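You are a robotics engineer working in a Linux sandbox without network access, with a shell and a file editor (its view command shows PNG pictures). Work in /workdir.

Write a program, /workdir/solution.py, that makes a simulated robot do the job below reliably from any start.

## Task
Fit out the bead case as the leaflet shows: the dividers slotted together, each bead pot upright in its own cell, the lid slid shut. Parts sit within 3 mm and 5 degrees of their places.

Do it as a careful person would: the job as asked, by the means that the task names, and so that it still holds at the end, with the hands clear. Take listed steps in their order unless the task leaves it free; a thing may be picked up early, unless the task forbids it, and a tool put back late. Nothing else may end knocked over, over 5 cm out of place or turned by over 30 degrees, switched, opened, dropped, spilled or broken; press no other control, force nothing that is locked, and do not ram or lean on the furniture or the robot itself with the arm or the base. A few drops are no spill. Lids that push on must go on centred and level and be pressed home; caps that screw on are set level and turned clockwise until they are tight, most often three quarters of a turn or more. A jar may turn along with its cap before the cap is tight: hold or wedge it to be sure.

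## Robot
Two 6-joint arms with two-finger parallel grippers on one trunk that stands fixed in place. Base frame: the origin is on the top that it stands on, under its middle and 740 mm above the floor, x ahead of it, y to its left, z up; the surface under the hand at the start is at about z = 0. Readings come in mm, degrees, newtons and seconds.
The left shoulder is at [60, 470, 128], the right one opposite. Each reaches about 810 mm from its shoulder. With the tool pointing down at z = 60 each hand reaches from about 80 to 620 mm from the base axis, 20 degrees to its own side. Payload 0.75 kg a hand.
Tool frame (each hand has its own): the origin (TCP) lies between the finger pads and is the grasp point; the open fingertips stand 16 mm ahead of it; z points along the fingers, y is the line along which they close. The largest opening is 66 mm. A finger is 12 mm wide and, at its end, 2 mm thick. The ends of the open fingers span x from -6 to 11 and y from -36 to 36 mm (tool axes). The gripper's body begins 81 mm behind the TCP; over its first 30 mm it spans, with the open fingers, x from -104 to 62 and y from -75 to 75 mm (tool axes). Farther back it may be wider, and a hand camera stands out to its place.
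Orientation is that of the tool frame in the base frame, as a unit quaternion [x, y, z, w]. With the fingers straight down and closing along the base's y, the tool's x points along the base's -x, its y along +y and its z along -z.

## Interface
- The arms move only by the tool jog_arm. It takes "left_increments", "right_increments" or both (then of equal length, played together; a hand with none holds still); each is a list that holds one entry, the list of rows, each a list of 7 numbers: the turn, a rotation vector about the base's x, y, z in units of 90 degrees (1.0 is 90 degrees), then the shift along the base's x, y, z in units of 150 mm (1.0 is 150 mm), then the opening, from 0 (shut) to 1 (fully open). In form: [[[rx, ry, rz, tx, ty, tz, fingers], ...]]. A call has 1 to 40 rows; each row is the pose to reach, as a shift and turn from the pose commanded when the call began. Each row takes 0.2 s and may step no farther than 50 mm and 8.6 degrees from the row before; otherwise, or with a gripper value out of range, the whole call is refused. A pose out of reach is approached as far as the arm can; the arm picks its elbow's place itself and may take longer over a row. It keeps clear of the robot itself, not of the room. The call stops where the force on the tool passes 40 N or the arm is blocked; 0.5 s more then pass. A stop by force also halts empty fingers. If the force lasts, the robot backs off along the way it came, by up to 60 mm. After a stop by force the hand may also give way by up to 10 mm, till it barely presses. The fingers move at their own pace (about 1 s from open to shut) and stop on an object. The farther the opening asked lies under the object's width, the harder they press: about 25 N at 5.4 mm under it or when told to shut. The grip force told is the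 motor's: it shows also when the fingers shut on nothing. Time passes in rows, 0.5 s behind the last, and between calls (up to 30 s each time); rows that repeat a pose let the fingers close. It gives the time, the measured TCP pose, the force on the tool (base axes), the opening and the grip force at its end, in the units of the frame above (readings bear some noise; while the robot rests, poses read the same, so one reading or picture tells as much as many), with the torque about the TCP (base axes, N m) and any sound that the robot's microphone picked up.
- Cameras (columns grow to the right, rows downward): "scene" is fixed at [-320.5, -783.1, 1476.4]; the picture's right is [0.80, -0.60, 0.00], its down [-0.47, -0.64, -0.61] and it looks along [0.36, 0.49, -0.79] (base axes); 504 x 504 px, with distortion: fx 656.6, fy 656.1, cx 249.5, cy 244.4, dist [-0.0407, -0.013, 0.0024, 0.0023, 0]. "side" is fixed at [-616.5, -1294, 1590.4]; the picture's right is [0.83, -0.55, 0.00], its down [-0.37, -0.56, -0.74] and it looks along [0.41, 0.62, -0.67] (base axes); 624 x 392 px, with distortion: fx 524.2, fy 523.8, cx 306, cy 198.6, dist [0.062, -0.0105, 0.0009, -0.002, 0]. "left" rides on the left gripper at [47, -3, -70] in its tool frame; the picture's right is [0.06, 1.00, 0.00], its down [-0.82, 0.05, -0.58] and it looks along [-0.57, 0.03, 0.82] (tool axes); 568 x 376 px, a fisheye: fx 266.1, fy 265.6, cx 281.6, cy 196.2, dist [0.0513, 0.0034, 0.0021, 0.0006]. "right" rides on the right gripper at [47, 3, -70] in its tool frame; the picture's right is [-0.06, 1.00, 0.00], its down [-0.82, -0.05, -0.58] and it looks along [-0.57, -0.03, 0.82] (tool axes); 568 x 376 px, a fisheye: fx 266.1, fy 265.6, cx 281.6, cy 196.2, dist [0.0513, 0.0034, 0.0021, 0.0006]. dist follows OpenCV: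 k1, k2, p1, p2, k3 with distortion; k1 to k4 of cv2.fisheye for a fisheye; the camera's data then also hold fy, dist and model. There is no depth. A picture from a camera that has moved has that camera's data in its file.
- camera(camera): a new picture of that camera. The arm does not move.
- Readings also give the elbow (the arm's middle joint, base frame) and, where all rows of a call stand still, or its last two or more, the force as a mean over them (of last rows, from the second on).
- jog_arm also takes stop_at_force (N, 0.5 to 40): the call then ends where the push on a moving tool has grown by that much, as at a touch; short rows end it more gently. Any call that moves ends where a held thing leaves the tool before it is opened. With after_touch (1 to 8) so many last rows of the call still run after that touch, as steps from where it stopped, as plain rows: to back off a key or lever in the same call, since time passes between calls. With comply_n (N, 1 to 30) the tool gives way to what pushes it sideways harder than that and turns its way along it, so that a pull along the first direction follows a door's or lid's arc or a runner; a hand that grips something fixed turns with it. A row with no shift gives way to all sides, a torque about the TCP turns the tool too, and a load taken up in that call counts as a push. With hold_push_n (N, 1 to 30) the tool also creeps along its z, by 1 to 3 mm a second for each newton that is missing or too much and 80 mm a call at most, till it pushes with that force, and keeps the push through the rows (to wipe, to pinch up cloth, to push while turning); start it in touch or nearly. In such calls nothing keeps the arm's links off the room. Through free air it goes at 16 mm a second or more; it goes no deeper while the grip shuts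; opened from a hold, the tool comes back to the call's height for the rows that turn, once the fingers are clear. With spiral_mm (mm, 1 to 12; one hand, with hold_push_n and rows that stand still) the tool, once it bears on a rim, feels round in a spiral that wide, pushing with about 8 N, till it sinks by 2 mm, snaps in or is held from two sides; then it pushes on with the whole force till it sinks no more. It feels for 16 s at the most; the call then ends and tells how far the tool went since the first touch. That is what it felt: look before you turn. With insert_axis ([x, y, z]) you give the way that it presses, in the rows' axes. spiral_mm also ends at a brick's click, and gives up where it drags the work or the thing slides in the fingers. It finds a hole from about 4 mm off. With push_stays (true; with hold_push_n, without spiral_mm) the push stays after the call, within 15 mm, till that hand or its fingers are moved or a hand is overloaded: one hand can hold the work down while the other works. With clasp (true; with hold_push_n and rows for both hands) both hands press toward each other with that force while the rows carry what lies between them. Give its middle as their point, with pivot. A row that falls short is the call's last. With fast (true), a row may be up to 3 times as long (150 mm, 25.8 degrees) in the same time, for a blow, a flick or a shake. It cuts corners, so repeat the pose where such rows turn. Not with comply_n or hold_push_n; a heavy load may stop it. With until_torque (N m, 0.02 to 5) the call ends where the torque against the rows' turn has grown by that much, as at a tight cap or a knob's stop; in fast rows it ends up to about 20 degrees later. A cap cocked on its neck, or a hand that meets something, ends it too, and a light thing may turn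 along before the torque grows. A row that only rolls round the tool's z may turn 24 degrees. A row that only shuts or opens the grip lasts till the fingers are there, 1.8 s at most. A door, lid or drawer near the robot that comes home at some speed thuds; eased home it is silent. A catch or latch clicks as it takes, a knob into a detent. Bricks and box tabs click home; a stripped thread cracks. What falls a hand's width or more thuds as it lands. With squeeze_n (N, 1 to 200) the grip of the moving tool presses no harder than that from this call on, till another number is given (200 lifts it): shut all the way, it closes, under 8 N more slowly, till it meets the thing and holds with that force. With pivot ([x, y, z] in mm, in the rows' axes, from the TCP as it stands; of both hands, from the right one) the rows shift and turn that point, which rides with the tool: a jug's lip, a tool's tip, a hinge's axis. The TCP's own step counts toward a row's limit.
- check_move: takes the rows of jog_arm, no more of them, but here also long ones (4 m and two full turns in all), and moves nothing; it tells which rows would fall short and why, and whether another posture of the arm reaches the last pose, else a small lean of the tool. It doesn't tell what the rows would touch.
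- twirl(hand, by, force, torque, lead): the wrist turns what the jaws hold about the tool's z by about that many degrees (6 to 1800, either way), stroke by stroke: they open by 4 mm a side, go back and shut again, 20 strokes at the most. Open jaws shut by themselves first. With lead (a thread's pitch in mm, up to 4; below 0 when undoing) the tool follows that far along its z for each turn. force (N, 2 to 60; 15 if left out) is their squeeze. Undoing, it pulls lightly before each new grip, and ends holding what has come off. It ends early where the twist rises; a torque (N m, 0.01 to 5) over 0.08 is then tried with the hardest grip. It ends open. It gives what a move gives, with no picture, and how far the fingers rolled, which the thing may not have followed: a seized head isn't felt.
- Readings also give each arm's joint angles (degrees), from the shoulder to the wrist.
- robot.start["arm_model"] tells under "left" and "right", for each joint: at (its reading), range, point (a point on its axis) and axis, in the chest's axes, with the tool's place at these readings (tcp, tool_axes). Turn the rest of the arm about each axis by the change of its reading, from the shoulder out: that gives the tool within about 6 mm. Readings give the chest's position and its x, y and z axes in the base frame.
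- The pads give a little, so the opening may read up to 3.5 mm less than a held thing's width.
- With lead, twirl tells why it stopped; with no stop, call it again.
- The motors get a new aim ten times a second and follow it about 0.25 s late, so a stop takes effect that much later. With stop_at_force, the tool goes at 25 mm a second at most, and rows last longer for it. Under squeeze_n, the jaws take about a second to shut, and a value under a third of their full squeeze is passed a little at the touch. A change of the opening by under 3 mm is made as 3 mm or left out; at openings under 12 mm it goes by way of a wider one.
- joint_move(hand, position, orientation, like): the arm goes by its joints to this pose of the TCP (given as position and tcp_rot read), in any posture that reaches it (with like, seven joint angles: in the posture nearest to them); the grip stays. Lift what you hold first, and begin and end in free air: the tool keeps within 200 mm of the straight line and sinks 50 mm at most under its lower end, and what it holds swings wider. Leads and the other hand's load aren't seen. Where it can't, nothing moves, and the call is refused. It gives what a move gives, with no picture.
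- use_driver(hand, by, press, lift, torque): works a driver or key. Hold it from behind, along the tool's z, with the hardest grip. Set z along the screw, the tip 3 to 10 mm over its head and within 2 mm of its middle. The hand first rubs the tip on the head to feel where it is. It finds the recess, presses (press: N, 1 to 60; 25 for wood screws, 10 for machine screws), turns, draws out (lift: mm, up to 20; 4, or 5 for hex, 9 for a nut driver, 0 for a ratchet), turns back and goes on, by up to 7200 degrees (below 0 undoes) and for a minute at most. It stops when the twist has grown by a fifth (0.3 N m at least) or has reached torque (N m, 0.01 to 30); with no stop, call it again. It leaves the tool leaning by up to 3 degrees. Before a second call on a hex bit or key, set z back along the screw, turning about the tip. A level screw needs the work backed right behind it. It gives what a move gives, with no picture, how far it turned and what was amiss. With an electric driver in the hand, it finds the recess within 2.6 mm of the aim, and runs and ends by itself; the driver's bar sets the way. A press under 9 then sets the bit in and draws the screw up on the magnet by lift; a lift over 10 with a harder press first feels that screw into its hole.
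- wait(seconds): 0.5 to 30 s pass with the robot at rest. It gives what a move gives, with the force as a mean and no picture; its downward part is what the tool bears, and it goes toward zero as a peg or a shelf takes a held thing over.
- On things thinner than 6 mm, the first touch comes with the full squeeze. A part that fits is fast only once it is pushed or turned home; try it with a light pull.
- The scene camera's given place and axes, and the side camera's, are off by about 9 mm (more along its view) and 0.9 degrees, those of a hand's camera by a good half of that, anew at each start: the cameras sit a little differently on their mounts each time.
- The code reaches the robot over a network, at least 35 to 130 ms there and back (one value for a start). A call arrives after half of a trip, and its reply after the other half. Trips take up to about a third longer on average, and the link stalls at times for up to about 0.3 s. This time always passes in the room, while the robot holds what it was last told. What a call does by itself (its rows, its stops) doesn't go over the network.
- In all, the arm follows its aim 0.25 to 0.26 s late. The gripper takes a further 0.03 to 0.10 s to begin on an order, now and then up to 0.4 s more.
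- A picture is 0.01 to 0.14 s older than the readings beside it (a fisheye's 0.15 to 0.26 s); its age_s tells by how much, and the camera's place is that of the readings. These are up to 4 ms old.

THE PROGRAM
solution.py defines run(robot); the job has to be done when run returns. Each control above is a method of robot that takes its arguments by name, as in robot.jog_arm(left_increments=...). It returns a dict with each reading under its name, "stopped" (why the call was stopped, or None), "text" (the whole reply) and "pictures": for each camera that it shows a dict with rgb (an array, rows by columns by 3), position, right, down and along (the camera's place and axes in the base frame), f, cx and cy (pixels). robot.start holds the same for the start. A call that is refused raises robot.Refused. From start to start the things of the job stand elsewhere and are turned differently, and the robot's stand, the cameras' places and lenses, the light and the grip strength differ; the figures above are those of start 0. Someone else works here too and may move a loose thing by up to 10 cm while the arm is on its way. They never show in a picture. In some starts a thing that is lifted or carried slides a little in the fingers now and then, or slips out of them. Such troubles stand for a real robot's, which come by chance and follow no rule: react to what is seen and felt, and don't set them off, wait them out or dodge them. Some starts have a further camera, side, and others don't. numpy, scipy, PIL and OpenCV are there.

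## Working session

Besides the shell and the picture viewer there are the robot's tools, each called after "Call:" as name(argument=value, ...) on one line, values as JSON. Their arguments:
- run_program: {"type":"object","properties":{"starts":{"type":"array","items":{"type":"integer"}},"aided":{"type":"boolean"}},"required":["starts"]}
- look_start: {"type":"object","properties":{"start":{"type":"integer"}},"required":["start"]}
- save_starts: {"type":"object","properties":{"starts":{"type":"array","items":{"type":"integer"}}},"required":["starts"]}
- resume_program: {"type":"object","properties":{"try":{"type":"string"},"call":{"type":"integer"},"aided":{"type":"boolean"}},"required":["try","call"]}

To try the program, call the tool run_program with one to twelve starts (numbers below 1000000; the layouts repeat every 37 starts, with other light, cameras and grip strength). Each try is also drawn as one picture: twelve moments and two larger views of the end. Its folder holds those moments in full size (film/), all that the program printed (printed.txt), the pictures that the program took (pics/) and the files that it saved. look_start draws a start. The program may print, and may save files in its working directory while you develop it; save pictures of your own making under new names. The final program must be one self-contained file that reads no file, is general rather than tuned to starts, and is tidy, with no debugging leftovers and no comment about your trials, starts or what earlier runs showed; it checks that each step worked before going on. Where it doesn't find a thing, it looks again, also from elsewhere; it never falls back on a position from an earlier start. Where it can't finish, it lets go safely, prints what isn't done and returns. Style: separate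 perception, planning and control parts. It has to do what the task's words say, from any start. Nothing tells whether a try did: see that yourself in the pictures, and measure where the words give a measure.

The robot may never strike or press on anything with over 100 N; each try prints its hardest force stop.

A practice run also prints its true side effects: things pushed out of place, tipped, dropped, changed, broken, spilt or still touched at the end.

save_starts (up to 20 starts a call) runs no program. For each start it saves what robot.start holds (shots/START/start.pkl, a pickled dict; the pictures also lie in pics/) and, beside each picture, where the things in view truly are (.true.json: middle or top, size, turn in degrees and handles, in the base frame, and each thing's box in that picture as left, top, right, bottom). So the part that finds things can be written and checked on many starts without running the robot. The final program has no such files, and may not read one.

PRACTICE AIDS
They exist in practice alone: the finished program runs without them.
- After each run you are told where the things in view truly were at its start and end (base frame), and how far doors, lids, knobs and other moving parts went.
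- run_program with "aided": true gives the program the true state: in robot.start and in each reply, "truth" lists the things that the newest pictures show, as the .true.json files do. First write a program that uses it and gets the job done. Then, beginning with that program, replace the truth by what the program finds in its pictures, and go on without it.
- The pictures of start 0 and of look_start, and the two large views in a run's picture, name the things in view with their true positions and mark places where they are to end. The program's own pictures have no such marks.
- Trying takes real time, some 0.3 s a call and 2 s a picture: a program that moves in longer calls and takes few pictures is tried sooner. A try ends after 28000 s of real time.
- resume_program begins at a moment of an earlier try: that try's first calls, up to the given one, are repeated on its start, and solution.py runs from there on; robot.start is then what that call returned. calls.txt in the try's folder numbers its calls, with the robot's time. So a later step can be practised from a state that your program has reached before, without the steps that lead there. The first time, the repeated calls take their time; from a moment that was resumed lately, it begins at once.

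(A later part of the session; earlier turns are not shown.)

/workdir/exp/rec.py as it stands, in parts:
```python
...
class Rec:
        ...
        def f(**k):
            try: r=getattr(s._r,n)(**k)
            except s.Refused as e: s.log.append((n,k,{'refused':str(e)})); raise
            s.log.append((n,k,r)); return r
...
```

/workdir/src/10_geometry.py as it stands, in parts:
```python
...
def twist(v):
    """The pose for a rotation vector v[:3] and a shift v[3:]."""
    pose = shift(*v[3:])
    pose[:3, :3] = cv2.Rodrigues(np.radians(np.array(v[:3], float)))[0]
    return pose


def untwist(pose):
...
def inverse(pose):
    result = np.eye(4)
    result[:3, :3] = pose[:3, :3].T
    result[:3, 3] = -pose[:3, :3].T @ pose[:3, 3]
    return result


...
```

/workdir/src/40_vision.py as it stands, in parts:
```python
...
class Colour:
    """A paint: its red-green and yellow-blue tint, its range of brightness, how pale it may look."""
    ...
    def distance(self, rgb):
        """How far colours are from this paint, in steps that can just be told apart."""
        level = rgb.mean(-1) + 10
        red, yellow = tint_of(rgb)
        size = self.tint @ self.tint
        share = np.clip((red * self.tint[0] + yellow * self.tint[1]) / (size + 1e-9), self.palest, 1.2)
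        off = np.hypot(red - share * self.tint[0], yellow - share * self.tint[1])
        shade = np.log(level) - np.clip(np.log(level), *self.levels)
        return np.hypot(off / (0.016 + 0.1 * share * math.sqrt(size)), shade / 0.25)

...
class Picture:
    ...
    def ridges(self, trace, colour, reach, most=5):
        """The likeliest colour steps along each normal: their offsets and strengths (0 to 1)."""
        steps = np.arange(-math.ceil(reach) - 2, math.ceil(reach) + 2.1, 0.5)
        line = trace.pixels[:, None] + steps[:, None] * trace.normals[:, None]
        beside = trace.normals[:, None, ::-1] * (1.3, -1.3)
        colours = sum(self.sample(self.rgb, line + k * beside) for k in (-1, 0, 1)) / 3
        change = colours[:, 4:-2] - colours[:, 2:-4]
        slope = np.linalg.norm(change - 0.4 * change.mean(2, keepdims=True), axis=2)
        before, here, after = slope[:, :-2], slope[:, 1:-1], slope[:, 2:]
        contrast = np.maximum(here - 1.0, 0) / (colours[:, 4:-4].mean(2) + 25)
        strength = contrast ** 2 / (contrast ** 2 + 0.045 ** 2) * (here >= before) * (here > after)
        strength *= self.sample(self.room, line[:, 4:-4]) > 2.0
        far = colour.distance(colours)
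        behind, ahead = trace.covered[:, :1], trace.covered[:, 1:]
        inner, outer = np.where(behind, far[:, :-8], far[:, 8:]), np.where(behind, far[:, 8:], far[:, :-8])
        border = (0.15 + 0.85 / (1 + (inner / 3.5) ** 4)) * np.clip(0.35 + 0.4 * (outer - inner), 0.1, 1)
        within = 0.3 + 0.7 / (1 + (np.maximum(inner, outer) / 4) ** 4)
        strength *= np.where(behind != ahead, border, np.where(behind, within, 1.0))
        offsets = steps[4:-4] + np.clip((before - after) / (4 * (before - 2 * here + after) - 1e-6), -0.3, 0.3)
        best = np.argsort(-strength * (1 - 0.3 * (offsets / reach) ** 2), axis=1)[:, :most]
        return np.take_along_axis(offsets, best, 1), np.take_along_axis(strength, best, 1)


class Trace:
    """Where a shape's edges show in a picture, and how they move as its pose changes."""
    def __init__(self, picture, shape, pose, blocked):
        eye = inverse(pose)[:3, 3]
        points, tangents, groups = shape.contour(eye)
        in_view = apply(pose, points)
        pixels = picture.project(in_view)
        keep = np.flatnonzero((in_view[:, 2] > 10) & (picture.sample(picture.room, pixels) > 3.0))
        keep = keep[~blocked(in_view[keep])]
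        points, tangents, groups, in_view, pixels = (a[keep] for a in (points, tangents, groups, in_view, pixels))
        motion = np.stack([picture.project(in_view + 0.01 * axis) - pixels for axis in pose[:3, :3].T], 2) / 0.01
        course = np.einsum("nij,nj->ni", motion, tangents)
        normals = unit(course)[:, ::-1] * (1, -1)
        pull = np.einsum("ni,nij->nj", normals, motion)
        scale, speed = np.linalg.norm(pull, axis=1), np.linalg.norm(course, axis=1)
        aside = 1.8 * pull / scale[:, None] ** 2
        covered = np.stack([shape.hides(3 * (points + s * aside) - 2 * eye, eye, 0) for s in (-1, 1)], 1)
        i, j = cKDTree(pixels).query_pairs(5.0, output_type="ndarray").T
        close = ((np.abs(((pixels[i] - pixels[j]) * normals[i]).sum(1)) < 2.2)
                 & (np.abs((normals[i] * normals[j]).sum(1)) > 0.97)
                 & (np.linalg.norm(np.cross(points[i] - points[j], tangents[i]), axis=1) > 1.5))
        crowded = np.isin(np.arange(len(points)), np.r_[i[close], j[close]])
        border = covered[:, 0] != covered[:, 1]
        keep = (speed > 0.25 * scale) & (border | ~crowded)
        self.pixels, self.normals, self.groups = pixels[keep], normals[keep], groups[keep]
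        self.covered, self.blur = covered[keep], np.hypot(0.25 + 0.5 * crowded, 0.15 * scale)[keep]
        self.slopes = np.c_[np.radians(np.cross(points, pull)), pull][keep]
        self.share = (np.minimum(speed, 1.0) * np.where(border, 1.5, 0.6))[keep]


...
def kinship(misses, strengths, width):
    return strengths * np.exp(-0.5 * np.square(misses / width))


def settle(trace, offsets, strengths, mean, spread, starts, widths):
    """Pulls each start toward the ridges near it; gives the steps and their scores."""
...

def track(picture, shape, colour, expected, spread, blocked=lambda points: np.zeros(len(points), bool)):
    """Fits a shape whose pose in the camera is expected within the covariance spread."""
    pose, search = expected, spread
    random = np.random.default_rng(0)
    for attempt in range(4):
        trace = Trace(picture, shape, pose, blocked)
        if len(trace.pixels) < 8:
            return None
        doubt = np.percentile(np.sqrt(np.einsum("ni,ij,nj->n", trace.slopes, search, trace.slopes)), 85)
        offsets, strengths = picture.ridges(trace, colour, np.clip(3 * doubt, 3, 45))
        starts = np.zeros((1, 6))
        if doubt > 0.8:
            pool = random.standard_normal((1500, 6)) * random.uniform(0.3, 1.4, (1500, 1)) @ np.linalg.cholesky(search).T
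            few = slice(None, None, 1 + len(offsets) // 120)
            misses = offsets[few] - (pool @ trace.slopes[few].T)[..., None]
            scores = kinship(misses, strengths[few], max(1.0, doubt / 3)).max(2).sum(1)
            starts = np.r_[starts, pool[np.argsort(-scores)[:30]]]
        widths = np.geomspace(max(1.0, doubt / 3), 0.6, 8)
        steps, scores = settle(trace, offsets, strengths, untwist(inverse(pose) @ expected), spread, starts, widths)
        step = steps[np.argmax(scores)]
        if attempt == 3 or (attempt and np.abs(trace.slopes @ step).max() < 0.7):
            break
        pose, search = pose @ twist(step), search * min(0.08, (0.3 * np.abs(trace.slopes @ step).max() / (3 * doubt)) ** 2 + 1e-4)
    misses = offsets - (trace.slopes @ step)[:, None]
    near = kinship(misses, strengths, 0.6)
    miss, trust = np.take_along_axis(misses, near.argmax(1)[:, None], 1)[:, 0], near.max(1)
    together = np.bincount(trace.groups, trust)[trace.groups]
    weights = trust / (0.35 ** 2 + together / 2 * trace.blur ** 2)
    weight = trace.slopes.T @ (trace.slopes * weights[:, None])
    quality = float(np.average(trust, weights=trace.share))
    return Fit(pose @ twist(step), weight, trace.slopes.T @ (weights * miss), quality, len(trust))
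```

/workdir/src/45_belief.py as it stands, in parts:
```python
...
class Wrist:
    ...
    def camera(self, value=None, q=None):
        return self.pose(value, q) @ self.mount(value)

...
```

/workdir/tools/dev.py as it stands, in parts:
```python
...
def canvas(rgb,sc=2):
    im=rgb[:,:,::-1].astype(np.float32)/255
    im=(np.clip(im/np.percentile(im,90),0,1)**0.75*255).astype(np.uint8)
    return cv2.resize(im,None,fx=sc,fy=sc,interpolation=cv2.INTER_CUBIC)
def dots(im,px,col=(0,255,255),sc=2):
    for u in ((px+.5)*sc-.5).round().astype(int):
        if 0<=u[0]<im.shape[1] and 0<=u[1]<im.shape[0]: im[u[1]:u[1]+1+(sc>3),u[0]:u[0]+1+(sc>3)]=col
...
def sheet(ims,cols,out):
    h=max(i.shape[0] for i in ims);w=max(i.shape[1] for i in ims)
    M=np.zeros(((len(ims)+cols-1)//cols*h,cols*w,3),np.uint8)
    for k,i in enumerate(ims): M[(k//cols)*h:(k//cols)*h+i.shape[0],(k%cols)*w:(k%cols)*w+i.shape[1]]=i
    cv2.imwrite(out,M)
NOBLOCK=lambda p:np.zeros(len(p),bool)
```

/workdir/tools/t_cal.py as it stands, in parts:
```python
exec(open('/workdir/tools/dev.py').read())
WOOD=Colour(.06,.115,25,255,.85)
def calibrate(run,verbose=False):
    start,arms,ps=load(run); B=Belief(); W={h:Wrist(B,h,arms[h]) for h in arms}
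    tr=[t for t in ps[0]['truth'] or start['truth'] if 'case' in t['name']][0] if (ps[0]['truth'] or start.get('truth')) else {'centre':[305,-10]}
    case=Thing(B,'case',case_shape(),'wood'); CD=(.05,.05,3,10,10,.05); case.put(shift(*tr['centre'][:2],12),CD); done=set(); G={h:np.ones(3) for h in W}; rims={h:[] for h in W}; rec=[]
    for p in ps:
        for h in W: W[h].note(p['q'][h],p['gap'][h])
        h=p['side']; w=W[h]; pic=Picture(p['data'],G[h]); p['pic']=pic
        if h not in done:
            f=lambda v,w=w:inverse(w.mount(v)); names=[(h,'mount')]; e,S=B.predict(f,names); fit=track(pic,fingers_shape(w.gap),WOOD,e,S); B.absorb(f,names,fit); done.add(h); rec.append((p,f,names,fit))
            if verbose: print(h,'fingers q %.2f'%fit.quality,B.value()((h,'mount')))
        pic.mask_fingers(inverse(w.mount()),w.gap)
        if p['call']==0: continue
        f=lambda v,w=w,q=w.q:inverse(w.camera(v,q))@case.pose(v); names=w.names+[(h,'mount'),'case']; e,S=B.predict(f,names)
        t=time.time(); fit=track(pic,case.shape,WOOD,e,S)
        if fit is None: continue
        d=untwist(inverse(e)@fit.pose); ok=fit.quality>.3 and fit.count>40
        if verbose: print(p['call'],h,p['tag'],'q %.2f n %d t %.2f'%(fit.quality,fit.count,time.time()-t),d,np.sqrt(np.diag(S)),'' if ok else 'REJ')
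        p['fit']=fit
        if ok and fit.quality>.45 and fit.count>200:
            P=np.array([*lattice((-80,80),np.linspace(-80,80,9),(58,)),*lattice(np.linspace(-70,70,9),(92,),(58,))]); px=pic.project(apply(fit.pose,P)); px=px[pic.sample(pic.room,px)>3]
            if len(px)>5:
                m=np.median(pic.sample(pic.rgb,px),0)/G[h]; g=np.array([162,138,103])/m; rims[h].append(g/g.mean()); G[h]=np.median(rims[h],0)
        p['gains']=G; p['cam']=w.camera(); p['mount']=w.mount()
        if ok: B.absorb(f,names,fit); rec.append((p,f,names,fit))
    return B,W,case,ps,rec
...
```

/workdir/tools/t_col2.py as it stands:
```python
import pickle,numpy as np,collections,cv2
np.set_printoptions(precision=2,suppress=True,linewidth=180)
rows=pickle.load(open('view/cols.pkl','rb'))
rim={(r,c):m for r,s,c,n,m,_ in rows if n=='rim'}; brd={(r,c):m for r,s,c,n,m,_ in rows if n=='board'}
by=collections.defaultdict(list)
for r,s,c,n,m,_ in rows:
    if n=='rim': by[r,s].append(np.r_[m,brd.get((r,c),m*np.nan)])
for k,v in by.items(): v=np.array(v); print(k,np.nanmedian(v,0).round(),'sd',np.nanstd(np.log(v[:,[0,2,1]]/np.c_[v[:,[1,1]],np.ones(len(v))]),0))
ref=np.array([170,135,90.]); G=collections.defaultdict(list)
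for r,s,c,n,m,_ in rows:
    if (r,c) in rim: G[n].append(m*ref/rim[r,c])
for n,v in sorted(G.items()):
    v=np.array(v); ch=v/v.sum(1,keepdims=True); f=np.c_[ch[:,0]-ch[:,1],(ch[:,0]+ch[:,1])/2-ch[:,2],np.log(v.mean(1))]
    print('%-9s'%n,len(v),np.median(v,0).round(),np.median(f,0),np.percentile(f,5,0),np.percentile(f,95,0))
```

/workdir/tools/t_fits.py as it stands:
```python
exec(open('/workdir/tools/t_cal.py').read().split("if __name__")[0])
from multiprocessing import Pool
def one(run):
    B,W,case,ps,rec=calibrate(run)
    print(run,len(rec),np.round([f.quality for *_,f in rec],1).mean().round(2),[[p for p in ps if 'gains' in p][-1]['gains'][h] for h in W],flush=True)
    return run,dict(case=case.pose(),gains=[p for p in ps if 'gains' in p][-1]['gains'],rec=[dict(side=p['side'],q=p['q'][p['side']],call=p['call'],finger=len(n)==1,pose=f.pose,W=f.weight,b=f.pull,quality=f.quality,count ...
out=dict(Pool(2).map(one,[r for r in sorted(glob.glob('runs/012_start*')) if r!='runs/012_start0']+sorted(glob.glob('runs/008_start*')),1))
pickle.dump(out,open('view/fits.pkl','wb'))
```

View /workdir/view/a.png

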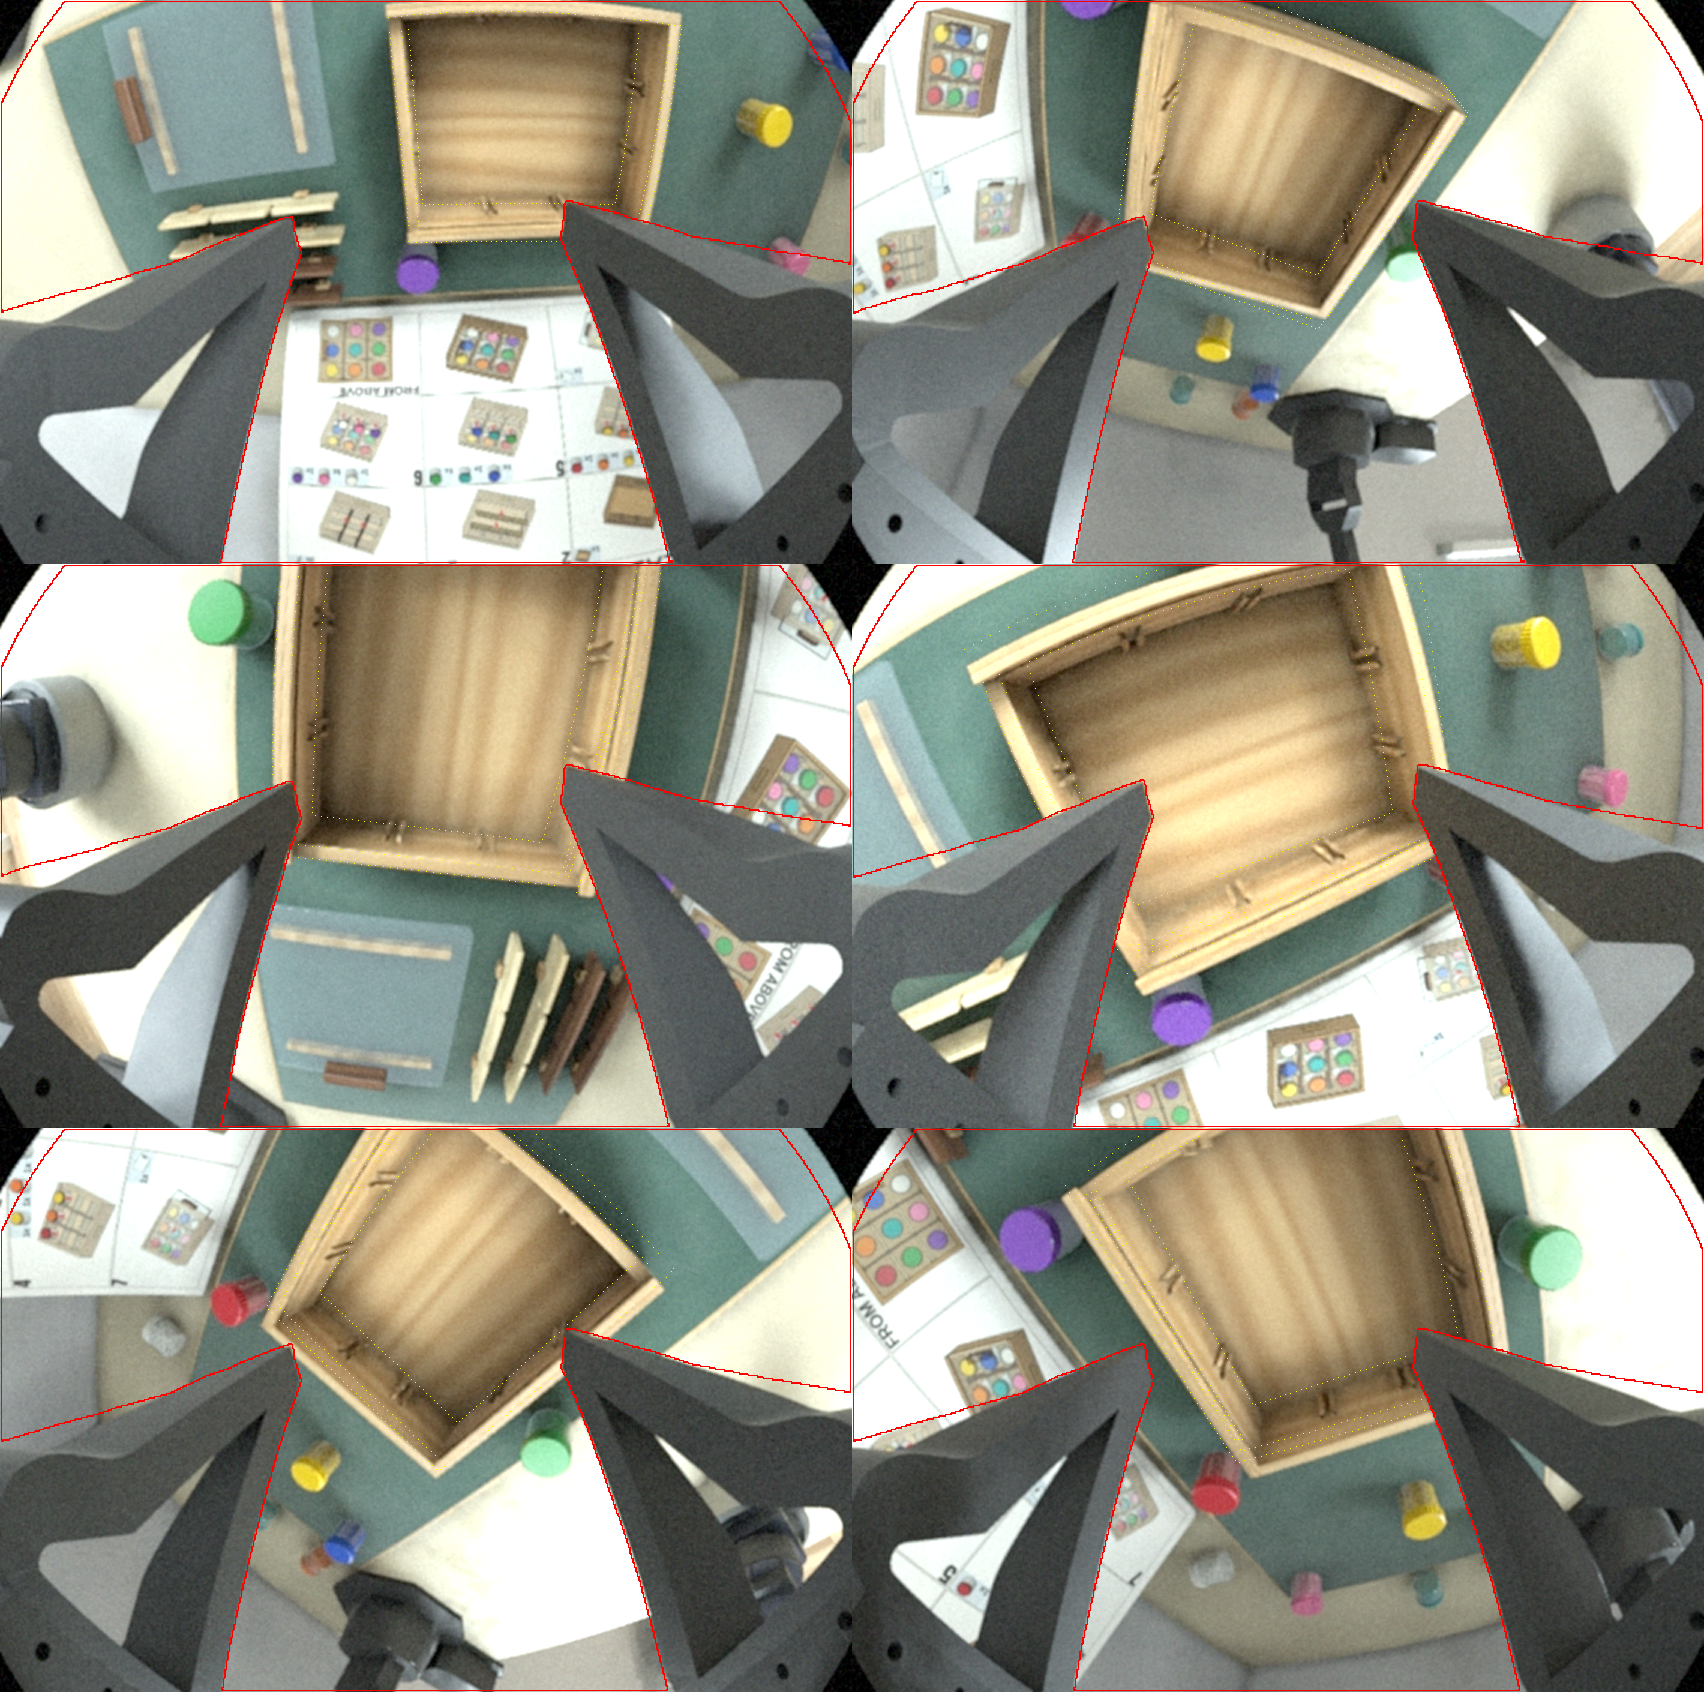

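```bash
cd /workdir && python3 - <<'E'
s=open('src/40_vision.py').read()
a=s.index('def track(');b=s.index('    misses = offsets - (trace.slopes @ step)[:, None]')
s=s[:a]+'''def track(picture, shape, colour, expected, spread, blocked=lambda points: np.zeros(len(points), bool)):
    """Fits a shape whose pose in the camera is expected within the covariance spread."""
    pose, step, random = expected, np.zeros(6), np.random.default_rng(0)
    for radius in (40.0, 8.0, 3.0, 0.5):
        pose = pose @ twist(step)
        trace = Trace(picture, shape, pose, blocked)
        count = len(trace.pixels)
        if count < 8:
            return None
        search = np.linalg.inv(np.linalg.inv(spread) + 6 * trace.slopes.T @ trace.slopes / (count * radius ** 2))
        doubt = np.percentile(np.sqrt(np.einsum("ni,ij,nj->n", trace.slopes, search, trace.slopes)), 85)
        if doubt < radius / 8:
            step = np.zeros(6)
            continue
        offsets, strengths = picture.ridges(trace, colour, np.clip(3 * doubt, 3, 50))
        starts, width = np.zeros((1, 6)), max(0.8, doubt / 4)
        if doubt > 0.6:
            pool = random.standard_normal((1500, 6)) * random.uniform(0.3, 1.5, (1500, 1)) @ np.linalg.cholesky(search).T
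            few = slice(None, None, 1 + count // 120)
            misses = (offsets[few] - (pool @ trace.slopes[few].T)[..., None]).astype(np.float32)
            scores = kinship(misses, strengths[few], width).max(2) @ trace.share[few]
            starts = np.r_[starts, pool[np.argsort(-scores)[:24]]]
        widths = np.geomspace(width, max(0.6, doubt / 15), 8)
        steps, scores = settle(trace, offsets, strengths, untwist(inverse(pose) @ expected), spread, starts, widths)
        step = steps[np.argmax(scores)]
'''+s[b:]
s=s.replace("if doubt < radius / 8:","if radius > 1 and doubt < radius / 5:")
s=s.replace("self.palest, 1.2)","self.palest, 1.5)")
open('src/40_vision.py','w').write(s)
s=open('tools/t_cal.py').read()
s=s.replace("WOOD=Colour(.06,.115,25,255,.85)","WOOD=Colour(.065,.125,25,255,.75)").replace("        if fit is None: continue","""        if fit is None: continue
        if fit.quality<.62:
            f2=track(pic,case.shape,WOOD,fit.pose,S*4+np.diag([1,1,1,16,16,16.]))
            if f2 and f2.quality>fit.quality+.08: fit=f2; verbose and print('  wide')""").replace("fit.quality>.3 and fit.count>40","fit.quality>.5 and fit.count>60")
s=s.replace("if ok and fit.quality>.45","if fit.quality>.4")
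open('tools/t_cal.py','w').write(s)
E
export OMP_NUM_THREADS=1; time python3 tools/t_fits.py;  time python3 tools/t_model.py
```

```text
runs/012_start13 26 0.77 [array([1.03, 1.  , 0.97]), array([1.08, 0.99, 0.93])]
runs/012_start16 27 0.79 [array([1.01, 1.  , 0.99]), array([1.08, 0.99, 0.93])]
runs/012_start22 26 0.77 [array([0.98, 1.  , 1.02]), array([1.02, 0.99, 0.99])]
runs/012_start2 27 0.76 [array([1.01, 0.97, 1.02]), array([0.97, 0.99, 1.04])]
runs/012_start27 29 0.77 [array([1.05, 0.98, 0.97]), array([1.04, 0.99, 0.98])]
runs/012_start32 26 0.78 [array([1.05, 0.99, 0.96]), array([1.04, 0.99, 0.97])]
runs/012_start34 28 0.81 [array([1.02, 0.98, 1.  ]), array([1.02, 0.98, 0.99])]
runs/012_start35 28 0.78 [array([1.03, 0.99, 0.98]), array([1.1 , 0.99, 0.91])]
runs/012_start4 28 0.78 [array([0.9 , 1.  , 1.11]), array([1.03, 0.98, 0.99])]
runs/012_start6 27 0.76 [array([1.02, 0.98, 1.  ]), array([0.98, 0.99, 1.04])]
runs/012_start9 27 0.81 [array([1.09, 0.96, 0.95]), array([1.04, 0.99, 0.97])]
runs/008_start0 74 0.79 [array([1.01, 0.99, 1.  ]), array([1.  , 0.99, 1.01])]
runs/008_start3 74 0.76 [array([1.04, 0.98, 0.98]), array([1.07, 0.99, 0.95])]
runs/008_start8 74 0.81 [array([1.07, 1.  , 0.93]), array([1.05, 0.99, 0.95])]
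[] nll 651 [ 16. -53. 484.  24.   9. -21. -52. -33. -56. 346. -12.] chi [ 5.7  2.8 25.3  5.4  6.   3.9  3.1  3.9  3.3 19.9  4.9]
['L'] nll 631 [  9. -50. 463.  32.   2. -20. -47. -28. -45. 326. -12.] chi [ 4.6  2.4 23.8  5.1  4.9  3.2  2.7  3.5  3.1 18.1  4.2]
['gain'] nll 794 [ 11. -32. 487.  47.  27.   0. -33. -16. -31. 334.  -1.] chi [ 4.   2.5 24.1  5.   5.3  3.5  2.6  3.2  3.1 17.6  3.9]
['tw'] nll 736 [ 28. -37. 464.  36.  21.  -3. -36. -21. -38. 324.  -1.] chi [ 5.2  2.6 23.1  4.9  5.5  3.7  2.8  3.5  3.2 17.4  4.4]
['sgn'] nll 727 [ 10. -41. 492.  35.  20. -13. -44. -31. -46. 352.  -7.] chi [ 4.9  2.8 25.1  5.3  5.9  3.7  2.9  3.4  3.3 19.6  4.5]
['dirn'] nll 913 [ 30. -11. 474.  62.  24.  15.  -8.  -4. -16. 325.  22.] chi [ 4.3  2.5 22.9  4.9  4.6  3.3  2.9  3.1  3.  16.7  4.2]
['f6'] nll 717 [ 20. -48. 490.  31.  14. -14. -45. -28. -50. 352.  -6.] chi [ 5.6  2.7 25.3  5.3  5.9  3.9  3.1  3.9  3.3 19.8  4.8]
['sin', 'cos'] nll 749 [ 12. -26. 476.  49.  16.   0. -29. -12. -26. 291.  -2.] chi [ 3.7  2.3 22.8  4.7  4.3  3.   2.4  3.   2.9 14.7  3.5]
real	1m19.142s
user	2m14.810s
sys	0m4.126s

real	1m17.752s
user	2m23.273s
sys	0m0.210s
```

```bash
cd /workdir && export OMP_NUM_THREADS=1; python3 tools/t_cal.py runs/012_start2 0 2>&1| cut -c1-130 | sed -n '14,32p';  python3 tools/t_cal.py runs/012_start6 0 2>&1| cut -c1-130 | head -32
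```

```text
32 right rack q 0.80 n 115 t 0.08 [ 0.01  0.06  0.06 -0.9   0.14 -0.43] [0.14 0.14 0.1  0.96 0.68 1.21] 
36 left over q 0.54 n 372 t 0.79 [ -4.21   3.24  -1.24  -6.45 -11.12  -4.22] [ 4.75  3.55  3.74 34.23 32.69 37.42] 
  wide
39 left cal q 0.70 n 303 t 0.66 [  0.34  -2.39  -0.54  -9.29 -14.7   15.32] [0.83 0.86 0.53 4.22 5.16 3.13] 
  wide
41 left cal q 0.75 n 437 t 0.50 [ 1.37 -0.68  0.16 -3.88 -2.27  3.54] [0.33 0.3  0.17 1.28 1.16 1.05] 
  wide
43 left cal q 0.76 n 419 t 0.54 [ 0.14  0.99 -0.26 -8.21 -5.06  9.69] [0.36 0.31 0.16 1.79 1.34 2.38] 
46 left cal q 0.67 n 411 t 0.14 [ 1.46  0.24 -0.03  0.34  5.11 -1.21] [0.22 0.19 0.11 0.92 0.86 1.  ] 
48 left cal q 0.71 n 443 t 0.17 [-0.05 -0.6   0.16  1.89  0.28  2.43] [0.18 0.21 0.14 0.98 0.78 0.96] 
50 left cal q 0.77 n 383 t 0.16 [ 0.21  0.07 -0.54 -1.94  0.97  2.13] [0.19 0.19 0.14 1.08 0.92 0.89] 
52 left cal q 0.67 n 351 t 0.16 [ 0.19  0.03 -0.19 -1.05  0.39  0.26] [0.15 0.14 0.11 0.8  0.74 0.84] 
  wide
54 left survey q 0.88 n 39 t 0.14 [-0.26 -0.28 -0.12 -7.03 -6.39  5.33] [0.2  0.22 0.1  2.09 1.33 1.59] REJ
  wide
56 left survey q 0.89 n 112 t 0.22 [-0.38 -0.04 -0.2  -4.65 -1.75  4.31] [0.13 0.17 0.11 1.3  0.93 1.02] 
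58 left survey q 0.69 n 545 t 0.19 [ 0.25  0.02 -0.13 -0.25  1.31  0.35] [0.15 0.11 0.1  0.76 0.78 0.78] 
60 left survey q 0.72 n 316 t 0.15 [-0.12  0.03 -0.17 -2.54 -0.86  1.37] [0.13 0.13 0.09 0.96 0.8  1.25] 
62 left survey q 0.73 n 159 t 0.09 [-0.27 -0.06 -0.17 -3.28 -2.4   2.39] [0.14 0.21 0.09 1.23 0.82 1.31] 
right fingers q 0.88 [ 0.09 -0.28 -0.02 -1.14  0.36 14.82]
left fingers q 0.85 [ 0.06  0.1  -0.41 -4.59  2.71 -2.58]
8 right over q 0.83 n 361 t 0.43 [-0.19  1.    1.96 -2.87 -3.73 -0.36] [ 4.83  3.21  4.77 31.54 31.93 32.51] 
10 right cal q 0.81 n 435 t 0.31 [-0.1  -0.13 -0.   -2.07  0.27  0.37] [0.73 0.88 0.39 5.14 5.68 6.46] 
13 right cal q 0.80 n 417 t 0.27 [-0.33  0.26  0.06 -1.59 -2.24 -0.26] [0.34 0.36 0.15 1.63 1.24 1.02] 
15 right cal q 0.78 n 504 t 0.30 [ 0.09 -0.15  0.02  1.57 -0.26 -0.01] [0.24 0.3  0.16 1.42 0.93 0.87] 
17 right cal q 0.78 n 374 t 0.15 [-0.18 -0.1  -0.04  0.08 -0.28 -0.11] [0.3  0.22 0.17 1.17 1.33 1.11] 
19 right cal q 0.76 n 462 t 0.16 [-0.16  0.09  0.05 -0.1  -0.53 -0.09] [0.18 0.17 0.1  0.78 0.77 0.89] 
21 right cal q 0.78 n 506 t 0.18 [ 0.09 -0.07 -0.04  0.71  0.5   0.32] [0.16 0.2  0.12 0.94 0.81 1.32] 
23 right cal q 0.80 n 596 t 0.20 [ 0.22 -0.06  0.09 -0.91  1.02  0.61] [0.19 0.15 0.11 0.87 0.83 0.83] 
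26 right rack q 0.79 n 102 t 0.13 [ 0.19  0.07  0.04 -1.34  1.45  1.07] [0.13 0.18 0.1  1.65 0.94 1.  ] 
28 right rack q 0.72 n 403 t 0.16 [-0.07 -0.06 -0.03  0.86 -0.08 -0.65] [0.13 0.16 0.1  1.07 0.82 0.91] 
30 right rack q 0.77 n 399 t 0.17 [-0.06  0.04 -0.04  0.33 -0.39 -0.6 ] [0.12 0.13 0.09 0.83 0.69 1.21] 
32 right rack q 0.79 n 105 t 0.08 [-0.02  0.09  0.05 -0.99 -0.01 -0.81] [0.14 0.14 0.1  0.95 0.68 1.2 ] 
36 left over q 0.65 n 360 t 0.37 [-0.67  1.74 -1.65 -6.29 -2.67  2.75] [ 4.78  3.5   3.73 33.93 32.78 37.42] 
  wide
39 left cal q 0.69 n 298 t 0.53 [ -0.46   0.47   0.06 -10.11  -0.2   -1.26] [0.84 0.82 0.51 3.99 4.94 3.07] 
41 left cal q 0.70 n 423 t 0.13 [ 0.01  0.01 -0.03 -1.16 -0.81  1.03] [0.35 0.32 0.17 1.32 1.15 1.08] 
43 left cal q 0.72 n 411 t 0.21 [-1.05  0.49 -0.26 -3.21 -4.34  1.79] [0.35 0.31 0.16 1.76 1.36 2.54] 
46 left cal q 0.68 n 416 t 0.12 [-0.07  0.15  0.03 -0.08  0.83  0.27] [0.23 0.2  0.12 0.95 0.86 1.  ] 
48 left cal q 0.71 n 433 t 0.17 [-0.73 -0.48  0.32  2.68 -2.79  2.84] [0.18 0.22 0.15 1.01 0.77 0.98] 
50 left cal q 0.75 n 382 t 0.17 [-0.37  0.1  -0.31 -1.45 -1.27  3.21] [0.19 0.19 0.14 1.07 0.93 0.91] 
  wide
52 left cal q 0.70 n 362 t 0.40 [ 0.83  0.7  -0.22 -3.07  3.16 -3.83] [0.15 0.15 0.11 0.8  0.73 0.85] 
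54 left survey q 0.29 n 58 t 0.16 [-0.05  0.02 -0.   -0.04 -0.3   0.26] [0.2  0.22 0.1  2.11 1.36 1.59] REJ
  wide
56 left survey q 0.89 n 114 t 0.22 [-0.49  0.49 -0.07 -8.14  2.02  0.77] [0.13 0.17 0.11 1.33 0.96 1.04] 
58 left survey q 0.67 n 547 t 0.16 [-0.08  0.2  -0.08 -0.9  -0.65  0.08] [0.15 0.12 0.1  0.78 0.8  0.79] 
60 left survey q 0.76 n 289 t 0.12 [-0.    0.16 -0.17 -2.87 -0.25 -0.03] [0.13 0.13 0.09 0.97 0.79 1.23] 
62 left survey q 0.71 n 188 t 0.09 [-0.05  0.17 -0.15 -4.53 -1.09 -0.87] [0.14 0.21 0.09 1.23 0.82 1.35] 
75 left close white bead pot q 0.79 n 72 t 0.07 [-0.19 -0.1  -0.03  0.39 -1.5   1.5 ] [0.11 0.13 0.11 0.87 0.7  0.99] 
left offset [ 0.54 -0.7  -0.16 -2.04 -0.49  1.85]
```

```bash
cd /workdir && export OMP_NUM_THREADS=1; python3 - <<'E'
exec(open('/workdir/tools/t_cal.py').read().split("if __name__")[0])
ims=[]
for s in (2,6):
    B,W,case,ps,rec=calibrate('runs/012_start%d'%s); p=[p for p in ps if p['call']==36][0]; w=W['left']
    e=inverse(w.camera(None,p['q']['left']))@case.pose(); f=track(p['pic'],case.shape,WOOD,e,np.diag([1,1,1,16,16,16.]))
    print(p['fit'].quality,f.quality,untwist(inverse(f.pose)@p['fit'].pose),np.sqrt(np.diag(np.linalg.inv(f.weight))))
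    for g in(p['fit'],f):
        im=canvas(p['data']['rgb'],4); t=Trace(p['pic'],case.shape,g.pose,NOBLOCK); b=t.covered[:,0]!=t.covered[:,1]; dots(im,t.pixels[b],(0,0,255),sc=4); dots(im,t.pixels[~b],(255,0,0),sc=4); ims.append(im[:700,280:1130])
sheet(ims,2,'view/a.png')
E
```

```text
0.5442231117452713 0.6576712507367373 [-2.3   1.54  0.39  5.71 -2.6  -5.81] [0.28 0.35 0.18 0.28 0.31 0.58]
0.6478234354101378 0.8205297584855618 [ 0.   -0.21  0.04  8.9   0.01  0.02] [0.26 0.32 0.16 0.27 0.27 0.52]
```

View /workdir/view/a.png

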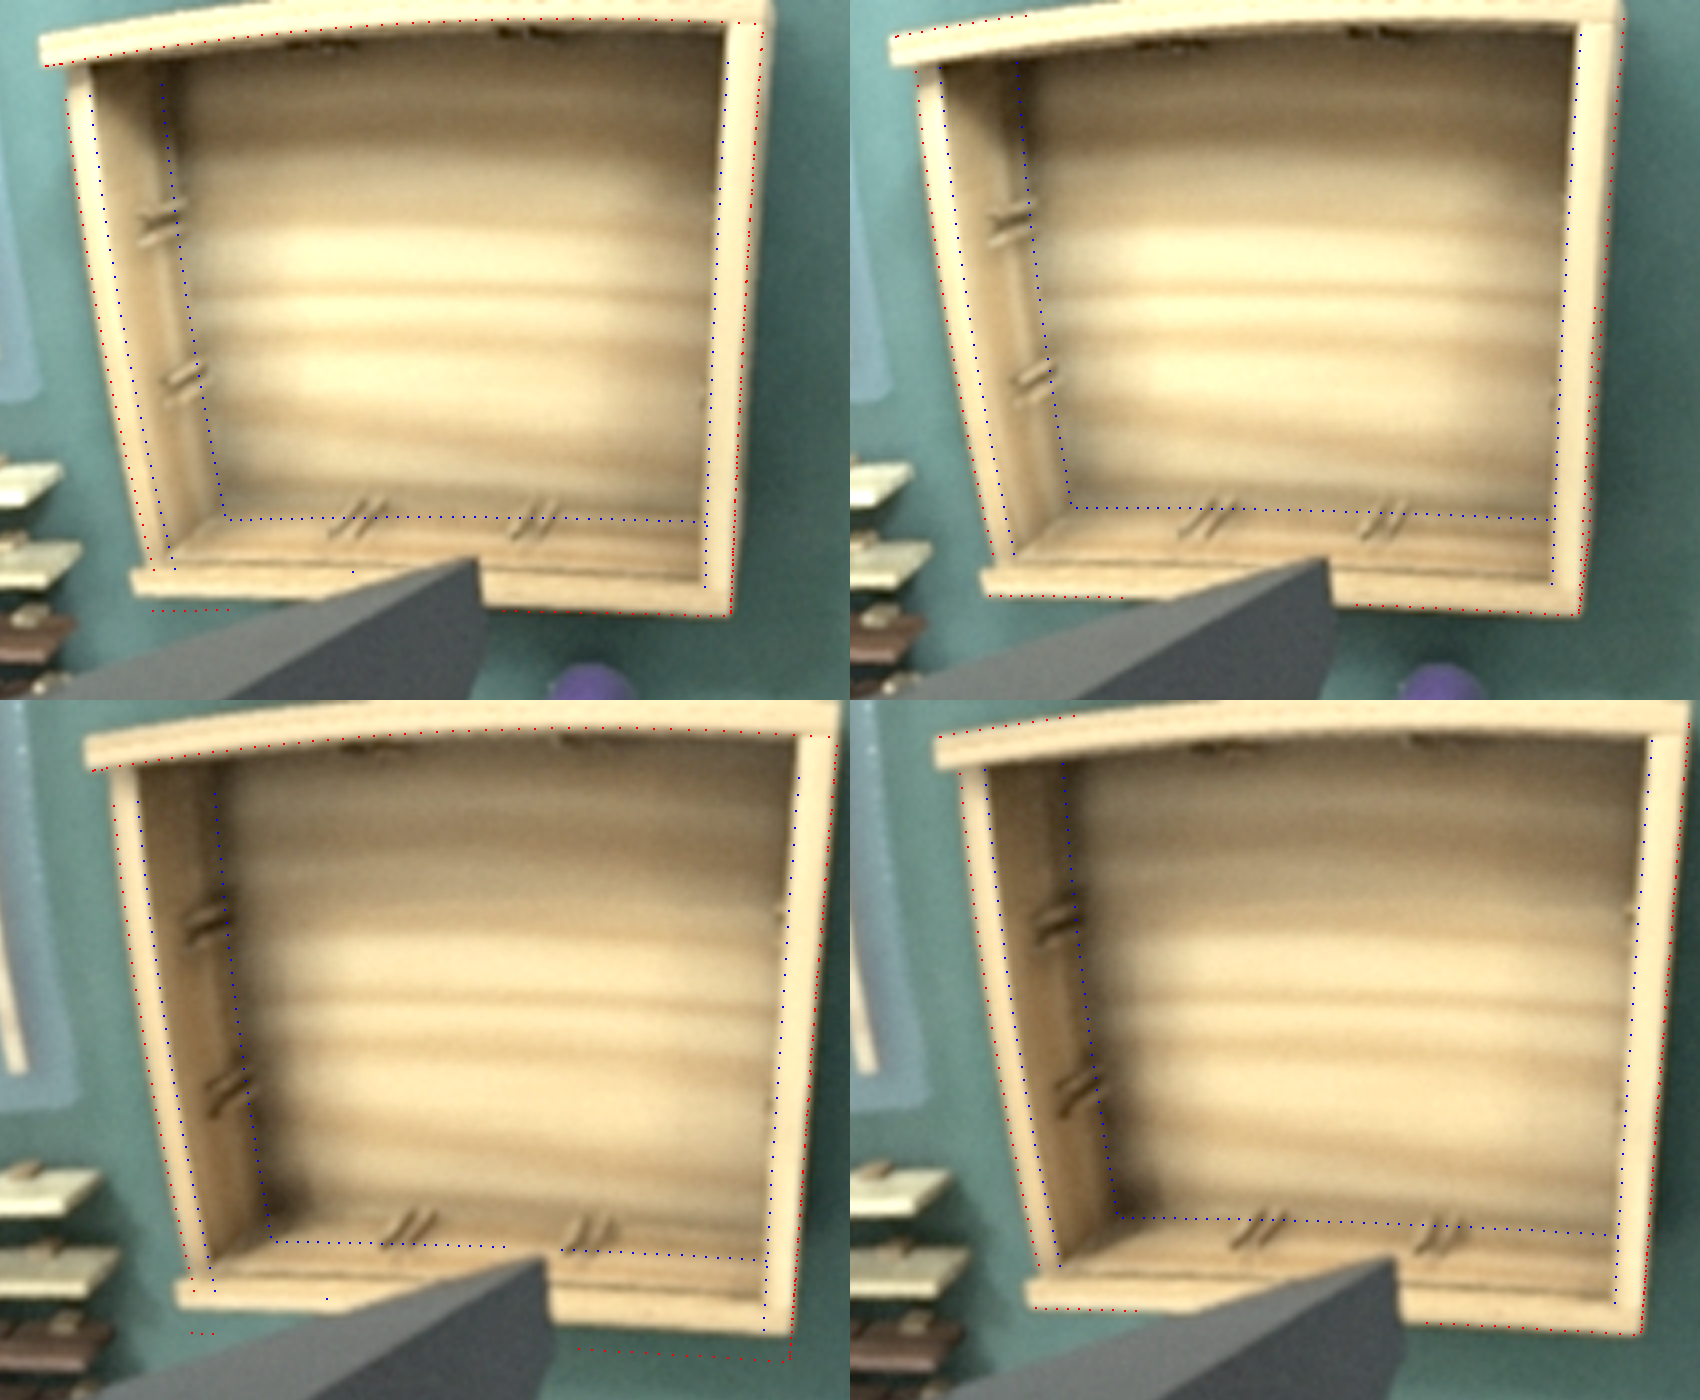

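```bash
cd /workdir && python3 - <<'E'
s=open('src/40_vision.py').read()
s=s.replace("np.clip(0.35 + 0.4 * (outer - inner), 0.1, 1)","np.clip(0.15 + 0.45 * (outer - inner), 0.05, 1)")
s=s.replace("""        keep = (speed > 0.25 * scale) & (border | ~crowded)
""","""        lesser = np.where(border[i] != border[j], np.where(border[i], j, i), np.maximum(i, j))
        keep = (speed > 0.25 * scale) & ~np.isin(np.arange(len(points)), lesser[close])
""")
open('src/40_vision.py','w').write(s)
E
export OMP_NUM_THREADS=1; time python3 tools/t_fits.py; sed -i "s/for extra in(\[\],.*):/for extra in([],['L'],['sin','cos']):/" tools/t_model.py; time python3 tools/t_model.py; python3 tools/t_col.py; sed -i 's/170,135,90\./162,138,103./; s/ch=v\/v.sum(1,keepdims=True)/ch=v\/(v.sum(1,keepdims=True)+30)/; s/m\*ref\/rim\[r,c\])/m*D[r]["gains"][s])/; s/np.log(v.mean(1))/v.mean(1)/; s/^rows=/D=pickle.load(open("view\/fits.pkl","rb")); rows=/; /^for k,v in by/d; s/,5,0)/,2,0)/; s/,95,0)/,98,0)/; s/precision=2/precision=3/' tools/t_col2.py; python3 tools/t_col2.py
```

```text
runs/012_start13 26 0.76 [array([1.03, 1.  , 0.96]), array([1.08, 0.99, 0.93])]
runs/012_start16 27 0.76 [array([1.01, 1.  , 0.99]), array([1.08, 0.99, 0.93])]
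runs/012_start2 27 0.76 [array([1.02, 0.97, 1.01]), array([0.97, 0.99, 1.04])]
runs/012_start22 26 0.76 [array([0.98, 1.  , 1.02]), array([1.02, 0.99, 0.99])]
runs/012_start27 29 0.75 [array([1.05, 0.98, 0.97]), array([1.04, 0.98, 0.98])]
runs/012_start32 27 0.76 [array([1.05, 0.99, 0.96]), array([1.04, 0.99, 0.97])]
runs/012_start34 28 0.79 [array([1.02, 0.98, 1.  ]), array([1.02, 0.98, 0.99])]
runs/012_start35 28 0.77 [array([1.03, 0.99, 0.97]), array([1.1 , 0.99, 0.91])]
runs/012_start4 28 0.76 [array([0.9 , 1.  , 1.11]), array([1.03, 0.98, 0.99])]
runs/012_start6 27 0.76 [array([1.02, 0.98, 1.  ]), array([0.98, 0.99, 1.04])]
runs/012_start9 26 0.79 [array([1.09, 0.96, 0.95]), array([1.04, 0.99, 0.97])]
runs/008_start0 74 0.77 [array([1.01, 0.99, 1.  ]), array([1.  , 0.99, 1.01])]
runs/008_start3 74 0.75 [array([1.04, 0.98, 0.98]), array([1.07, 0.99, 0.95])]
runs/008_start8 74 0.79 [array([1.07, 1.  , 0.93]), array([1.05, 0.99, 0.95])]
[] nll -230 [ 21. -52. -55.  15.   9. -42. -56. -43. -65.  61. -23.] chi [6.  2.8 3.  5.2 6.  3.8 3.  3.8 3.3 7.5 4.6]
['L'] nll -201 [ 15. -50. -47.  22.   1. -39. -50. -36. -53.  56. -20.] chi [5.  2.3 2.7 4.9 4.9 3.2 2.6 3.5 3.1 6.5 4.1]
['sin', 'cos'] nll -27 [ 16. -26. -26.  39.  15. -20. -31. -18. -34.  68.  -9.] chi [4.  2.3 2.6 4.5 4.3 2.9 2.3 3.  2.9 5.9 3.5]
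blue      69 [ 42.  64. 150.] [-0.076 -0.31  83.154] [-0.103 -0.384 62.756] [ -0.031  -0.117 192.914]
blue_l    41 [ 82.  94. 153.] [ -0.04   -0.175 108.343] [-0.052 -0.23  80.588] [ -0.015  -0.055 213.737]
board     157 [47. 64. 56.] [-0.089 -0.016 55.811] [-0.11  -0.04  34.347] [ 0.019  0.067 79.68 ]
dark      121 [76. 62. 54.] [ 0.065  0.073 64.493] [ 0.022  0.036 46.123] [ 0.091  0.099 82.548]
floor     225 [115.  93.  66.] [ 0.075  0.13  91.091] [ 0.06   0.114 68.877] [  0.085   0.145 118.886]
green     71 [ 52. 123.  65.] [-0.284  0.087 78.737] [-0.333  0.018 50.214] [ -0.091   0.125 172.514]
green_l   42 [ 91. 122.  99.] [ -0.105   0.024 102.95 ] [-0.171 -0.015 62.829] [ -0.014   0.055 212.871]
handle    88 [81. 80. 73.] [ 0.018  0.028 78.765] [-0.035 -0.005 55.626] [  0.078   0.077 123.068]
orange    75 [182.  98.  47.] [  0.235   0.258 110.69 ] [ 0.173  0.173 64.776] [  0.269   0.301 156.459]
orange_l  29 [112.  75.  61.] [ 0.159  0.153 82.052] [ 0.058 -0.038 50.353] [  0.196   0.197 163.721]
pale      118 [171. 162. 132.] [  0.02    0.067 155.016] [  0.005   0.05  125.122] [  0.027   0.078 197.035]
pink      70 [143.  72. 100.] [  0.208   0.013 104.826] [ 0.175  0.005 83.245] [  0.221   0.039 160.265]
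pink_l    28 [119.  73.  91.] [ 0.141  0.018 94.325] [ 0.119  0.002 73.622] [  0.167   0.032 134.384]
purple    137 [ 77.  45. 124.] [ 0.114 -0.222 82.176] [ 0.097 -0.245 59.258] [  0.159  -0.204 134.108]
red       155 [143.  41.  46.] [ 0.383  0.172 75.749] [ 0.34   0.152 47.974] [ 0.444  0.2   94.035]
rim       225 [167. 143. 108.] [  0.055   0.109 138.632] [  0.043   0.091 100.429] [  0.065   0.119 174.977]
table     177 [189. 185. 169.] [  0.008   0.037 180.08 ] [ -0.008   0.01  108.64 ] [  0.042   0.063 230.076]
table2    124 [127. 123. 106.] [  0.01    0.044 118.308] [-0.017  0.021 75.559] [  0.054   0.064 160.952]
teal      56 [ 32. 114. 115.] [-0.266 -0.138 87.969] [-0.309 -0.168 64.808] [ -0.197  -0.096 108.66 ]
teal_l    44 [48. 75. 74.] [-0.108 -0.045 66.104] [-0.154 -0.086 47.002] [-0.08  -0.004 95.409]
white     76 [166. 170. 170.] [ -0.006  -0.001 169.136] [ -0.018  -0.015 124.641] [ -0.002   0.01  213.764]
white_l   28 [120. 124. 120.] [ -0.007   0.006 121.387] [-0.011 -0.002 89.193] [  0.005   0.025 159.611]
yellow    89 [156. 131.  32.] [  0.071   0.322 106.291] [ 0.06   0.256 82.507] [  0.08    0.372 142.334]
yellow_l  21 [124. 110.  64.] [ 0.036  0.165 99.308] [ 0.001  0.051 71.714] [  0.047   0.196 164.969]
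real	1m16.274s
user	2m14.805s
sys	0m3.390s

real	0m29.705s
user	0m53.839s
sys	0m0.215s
```

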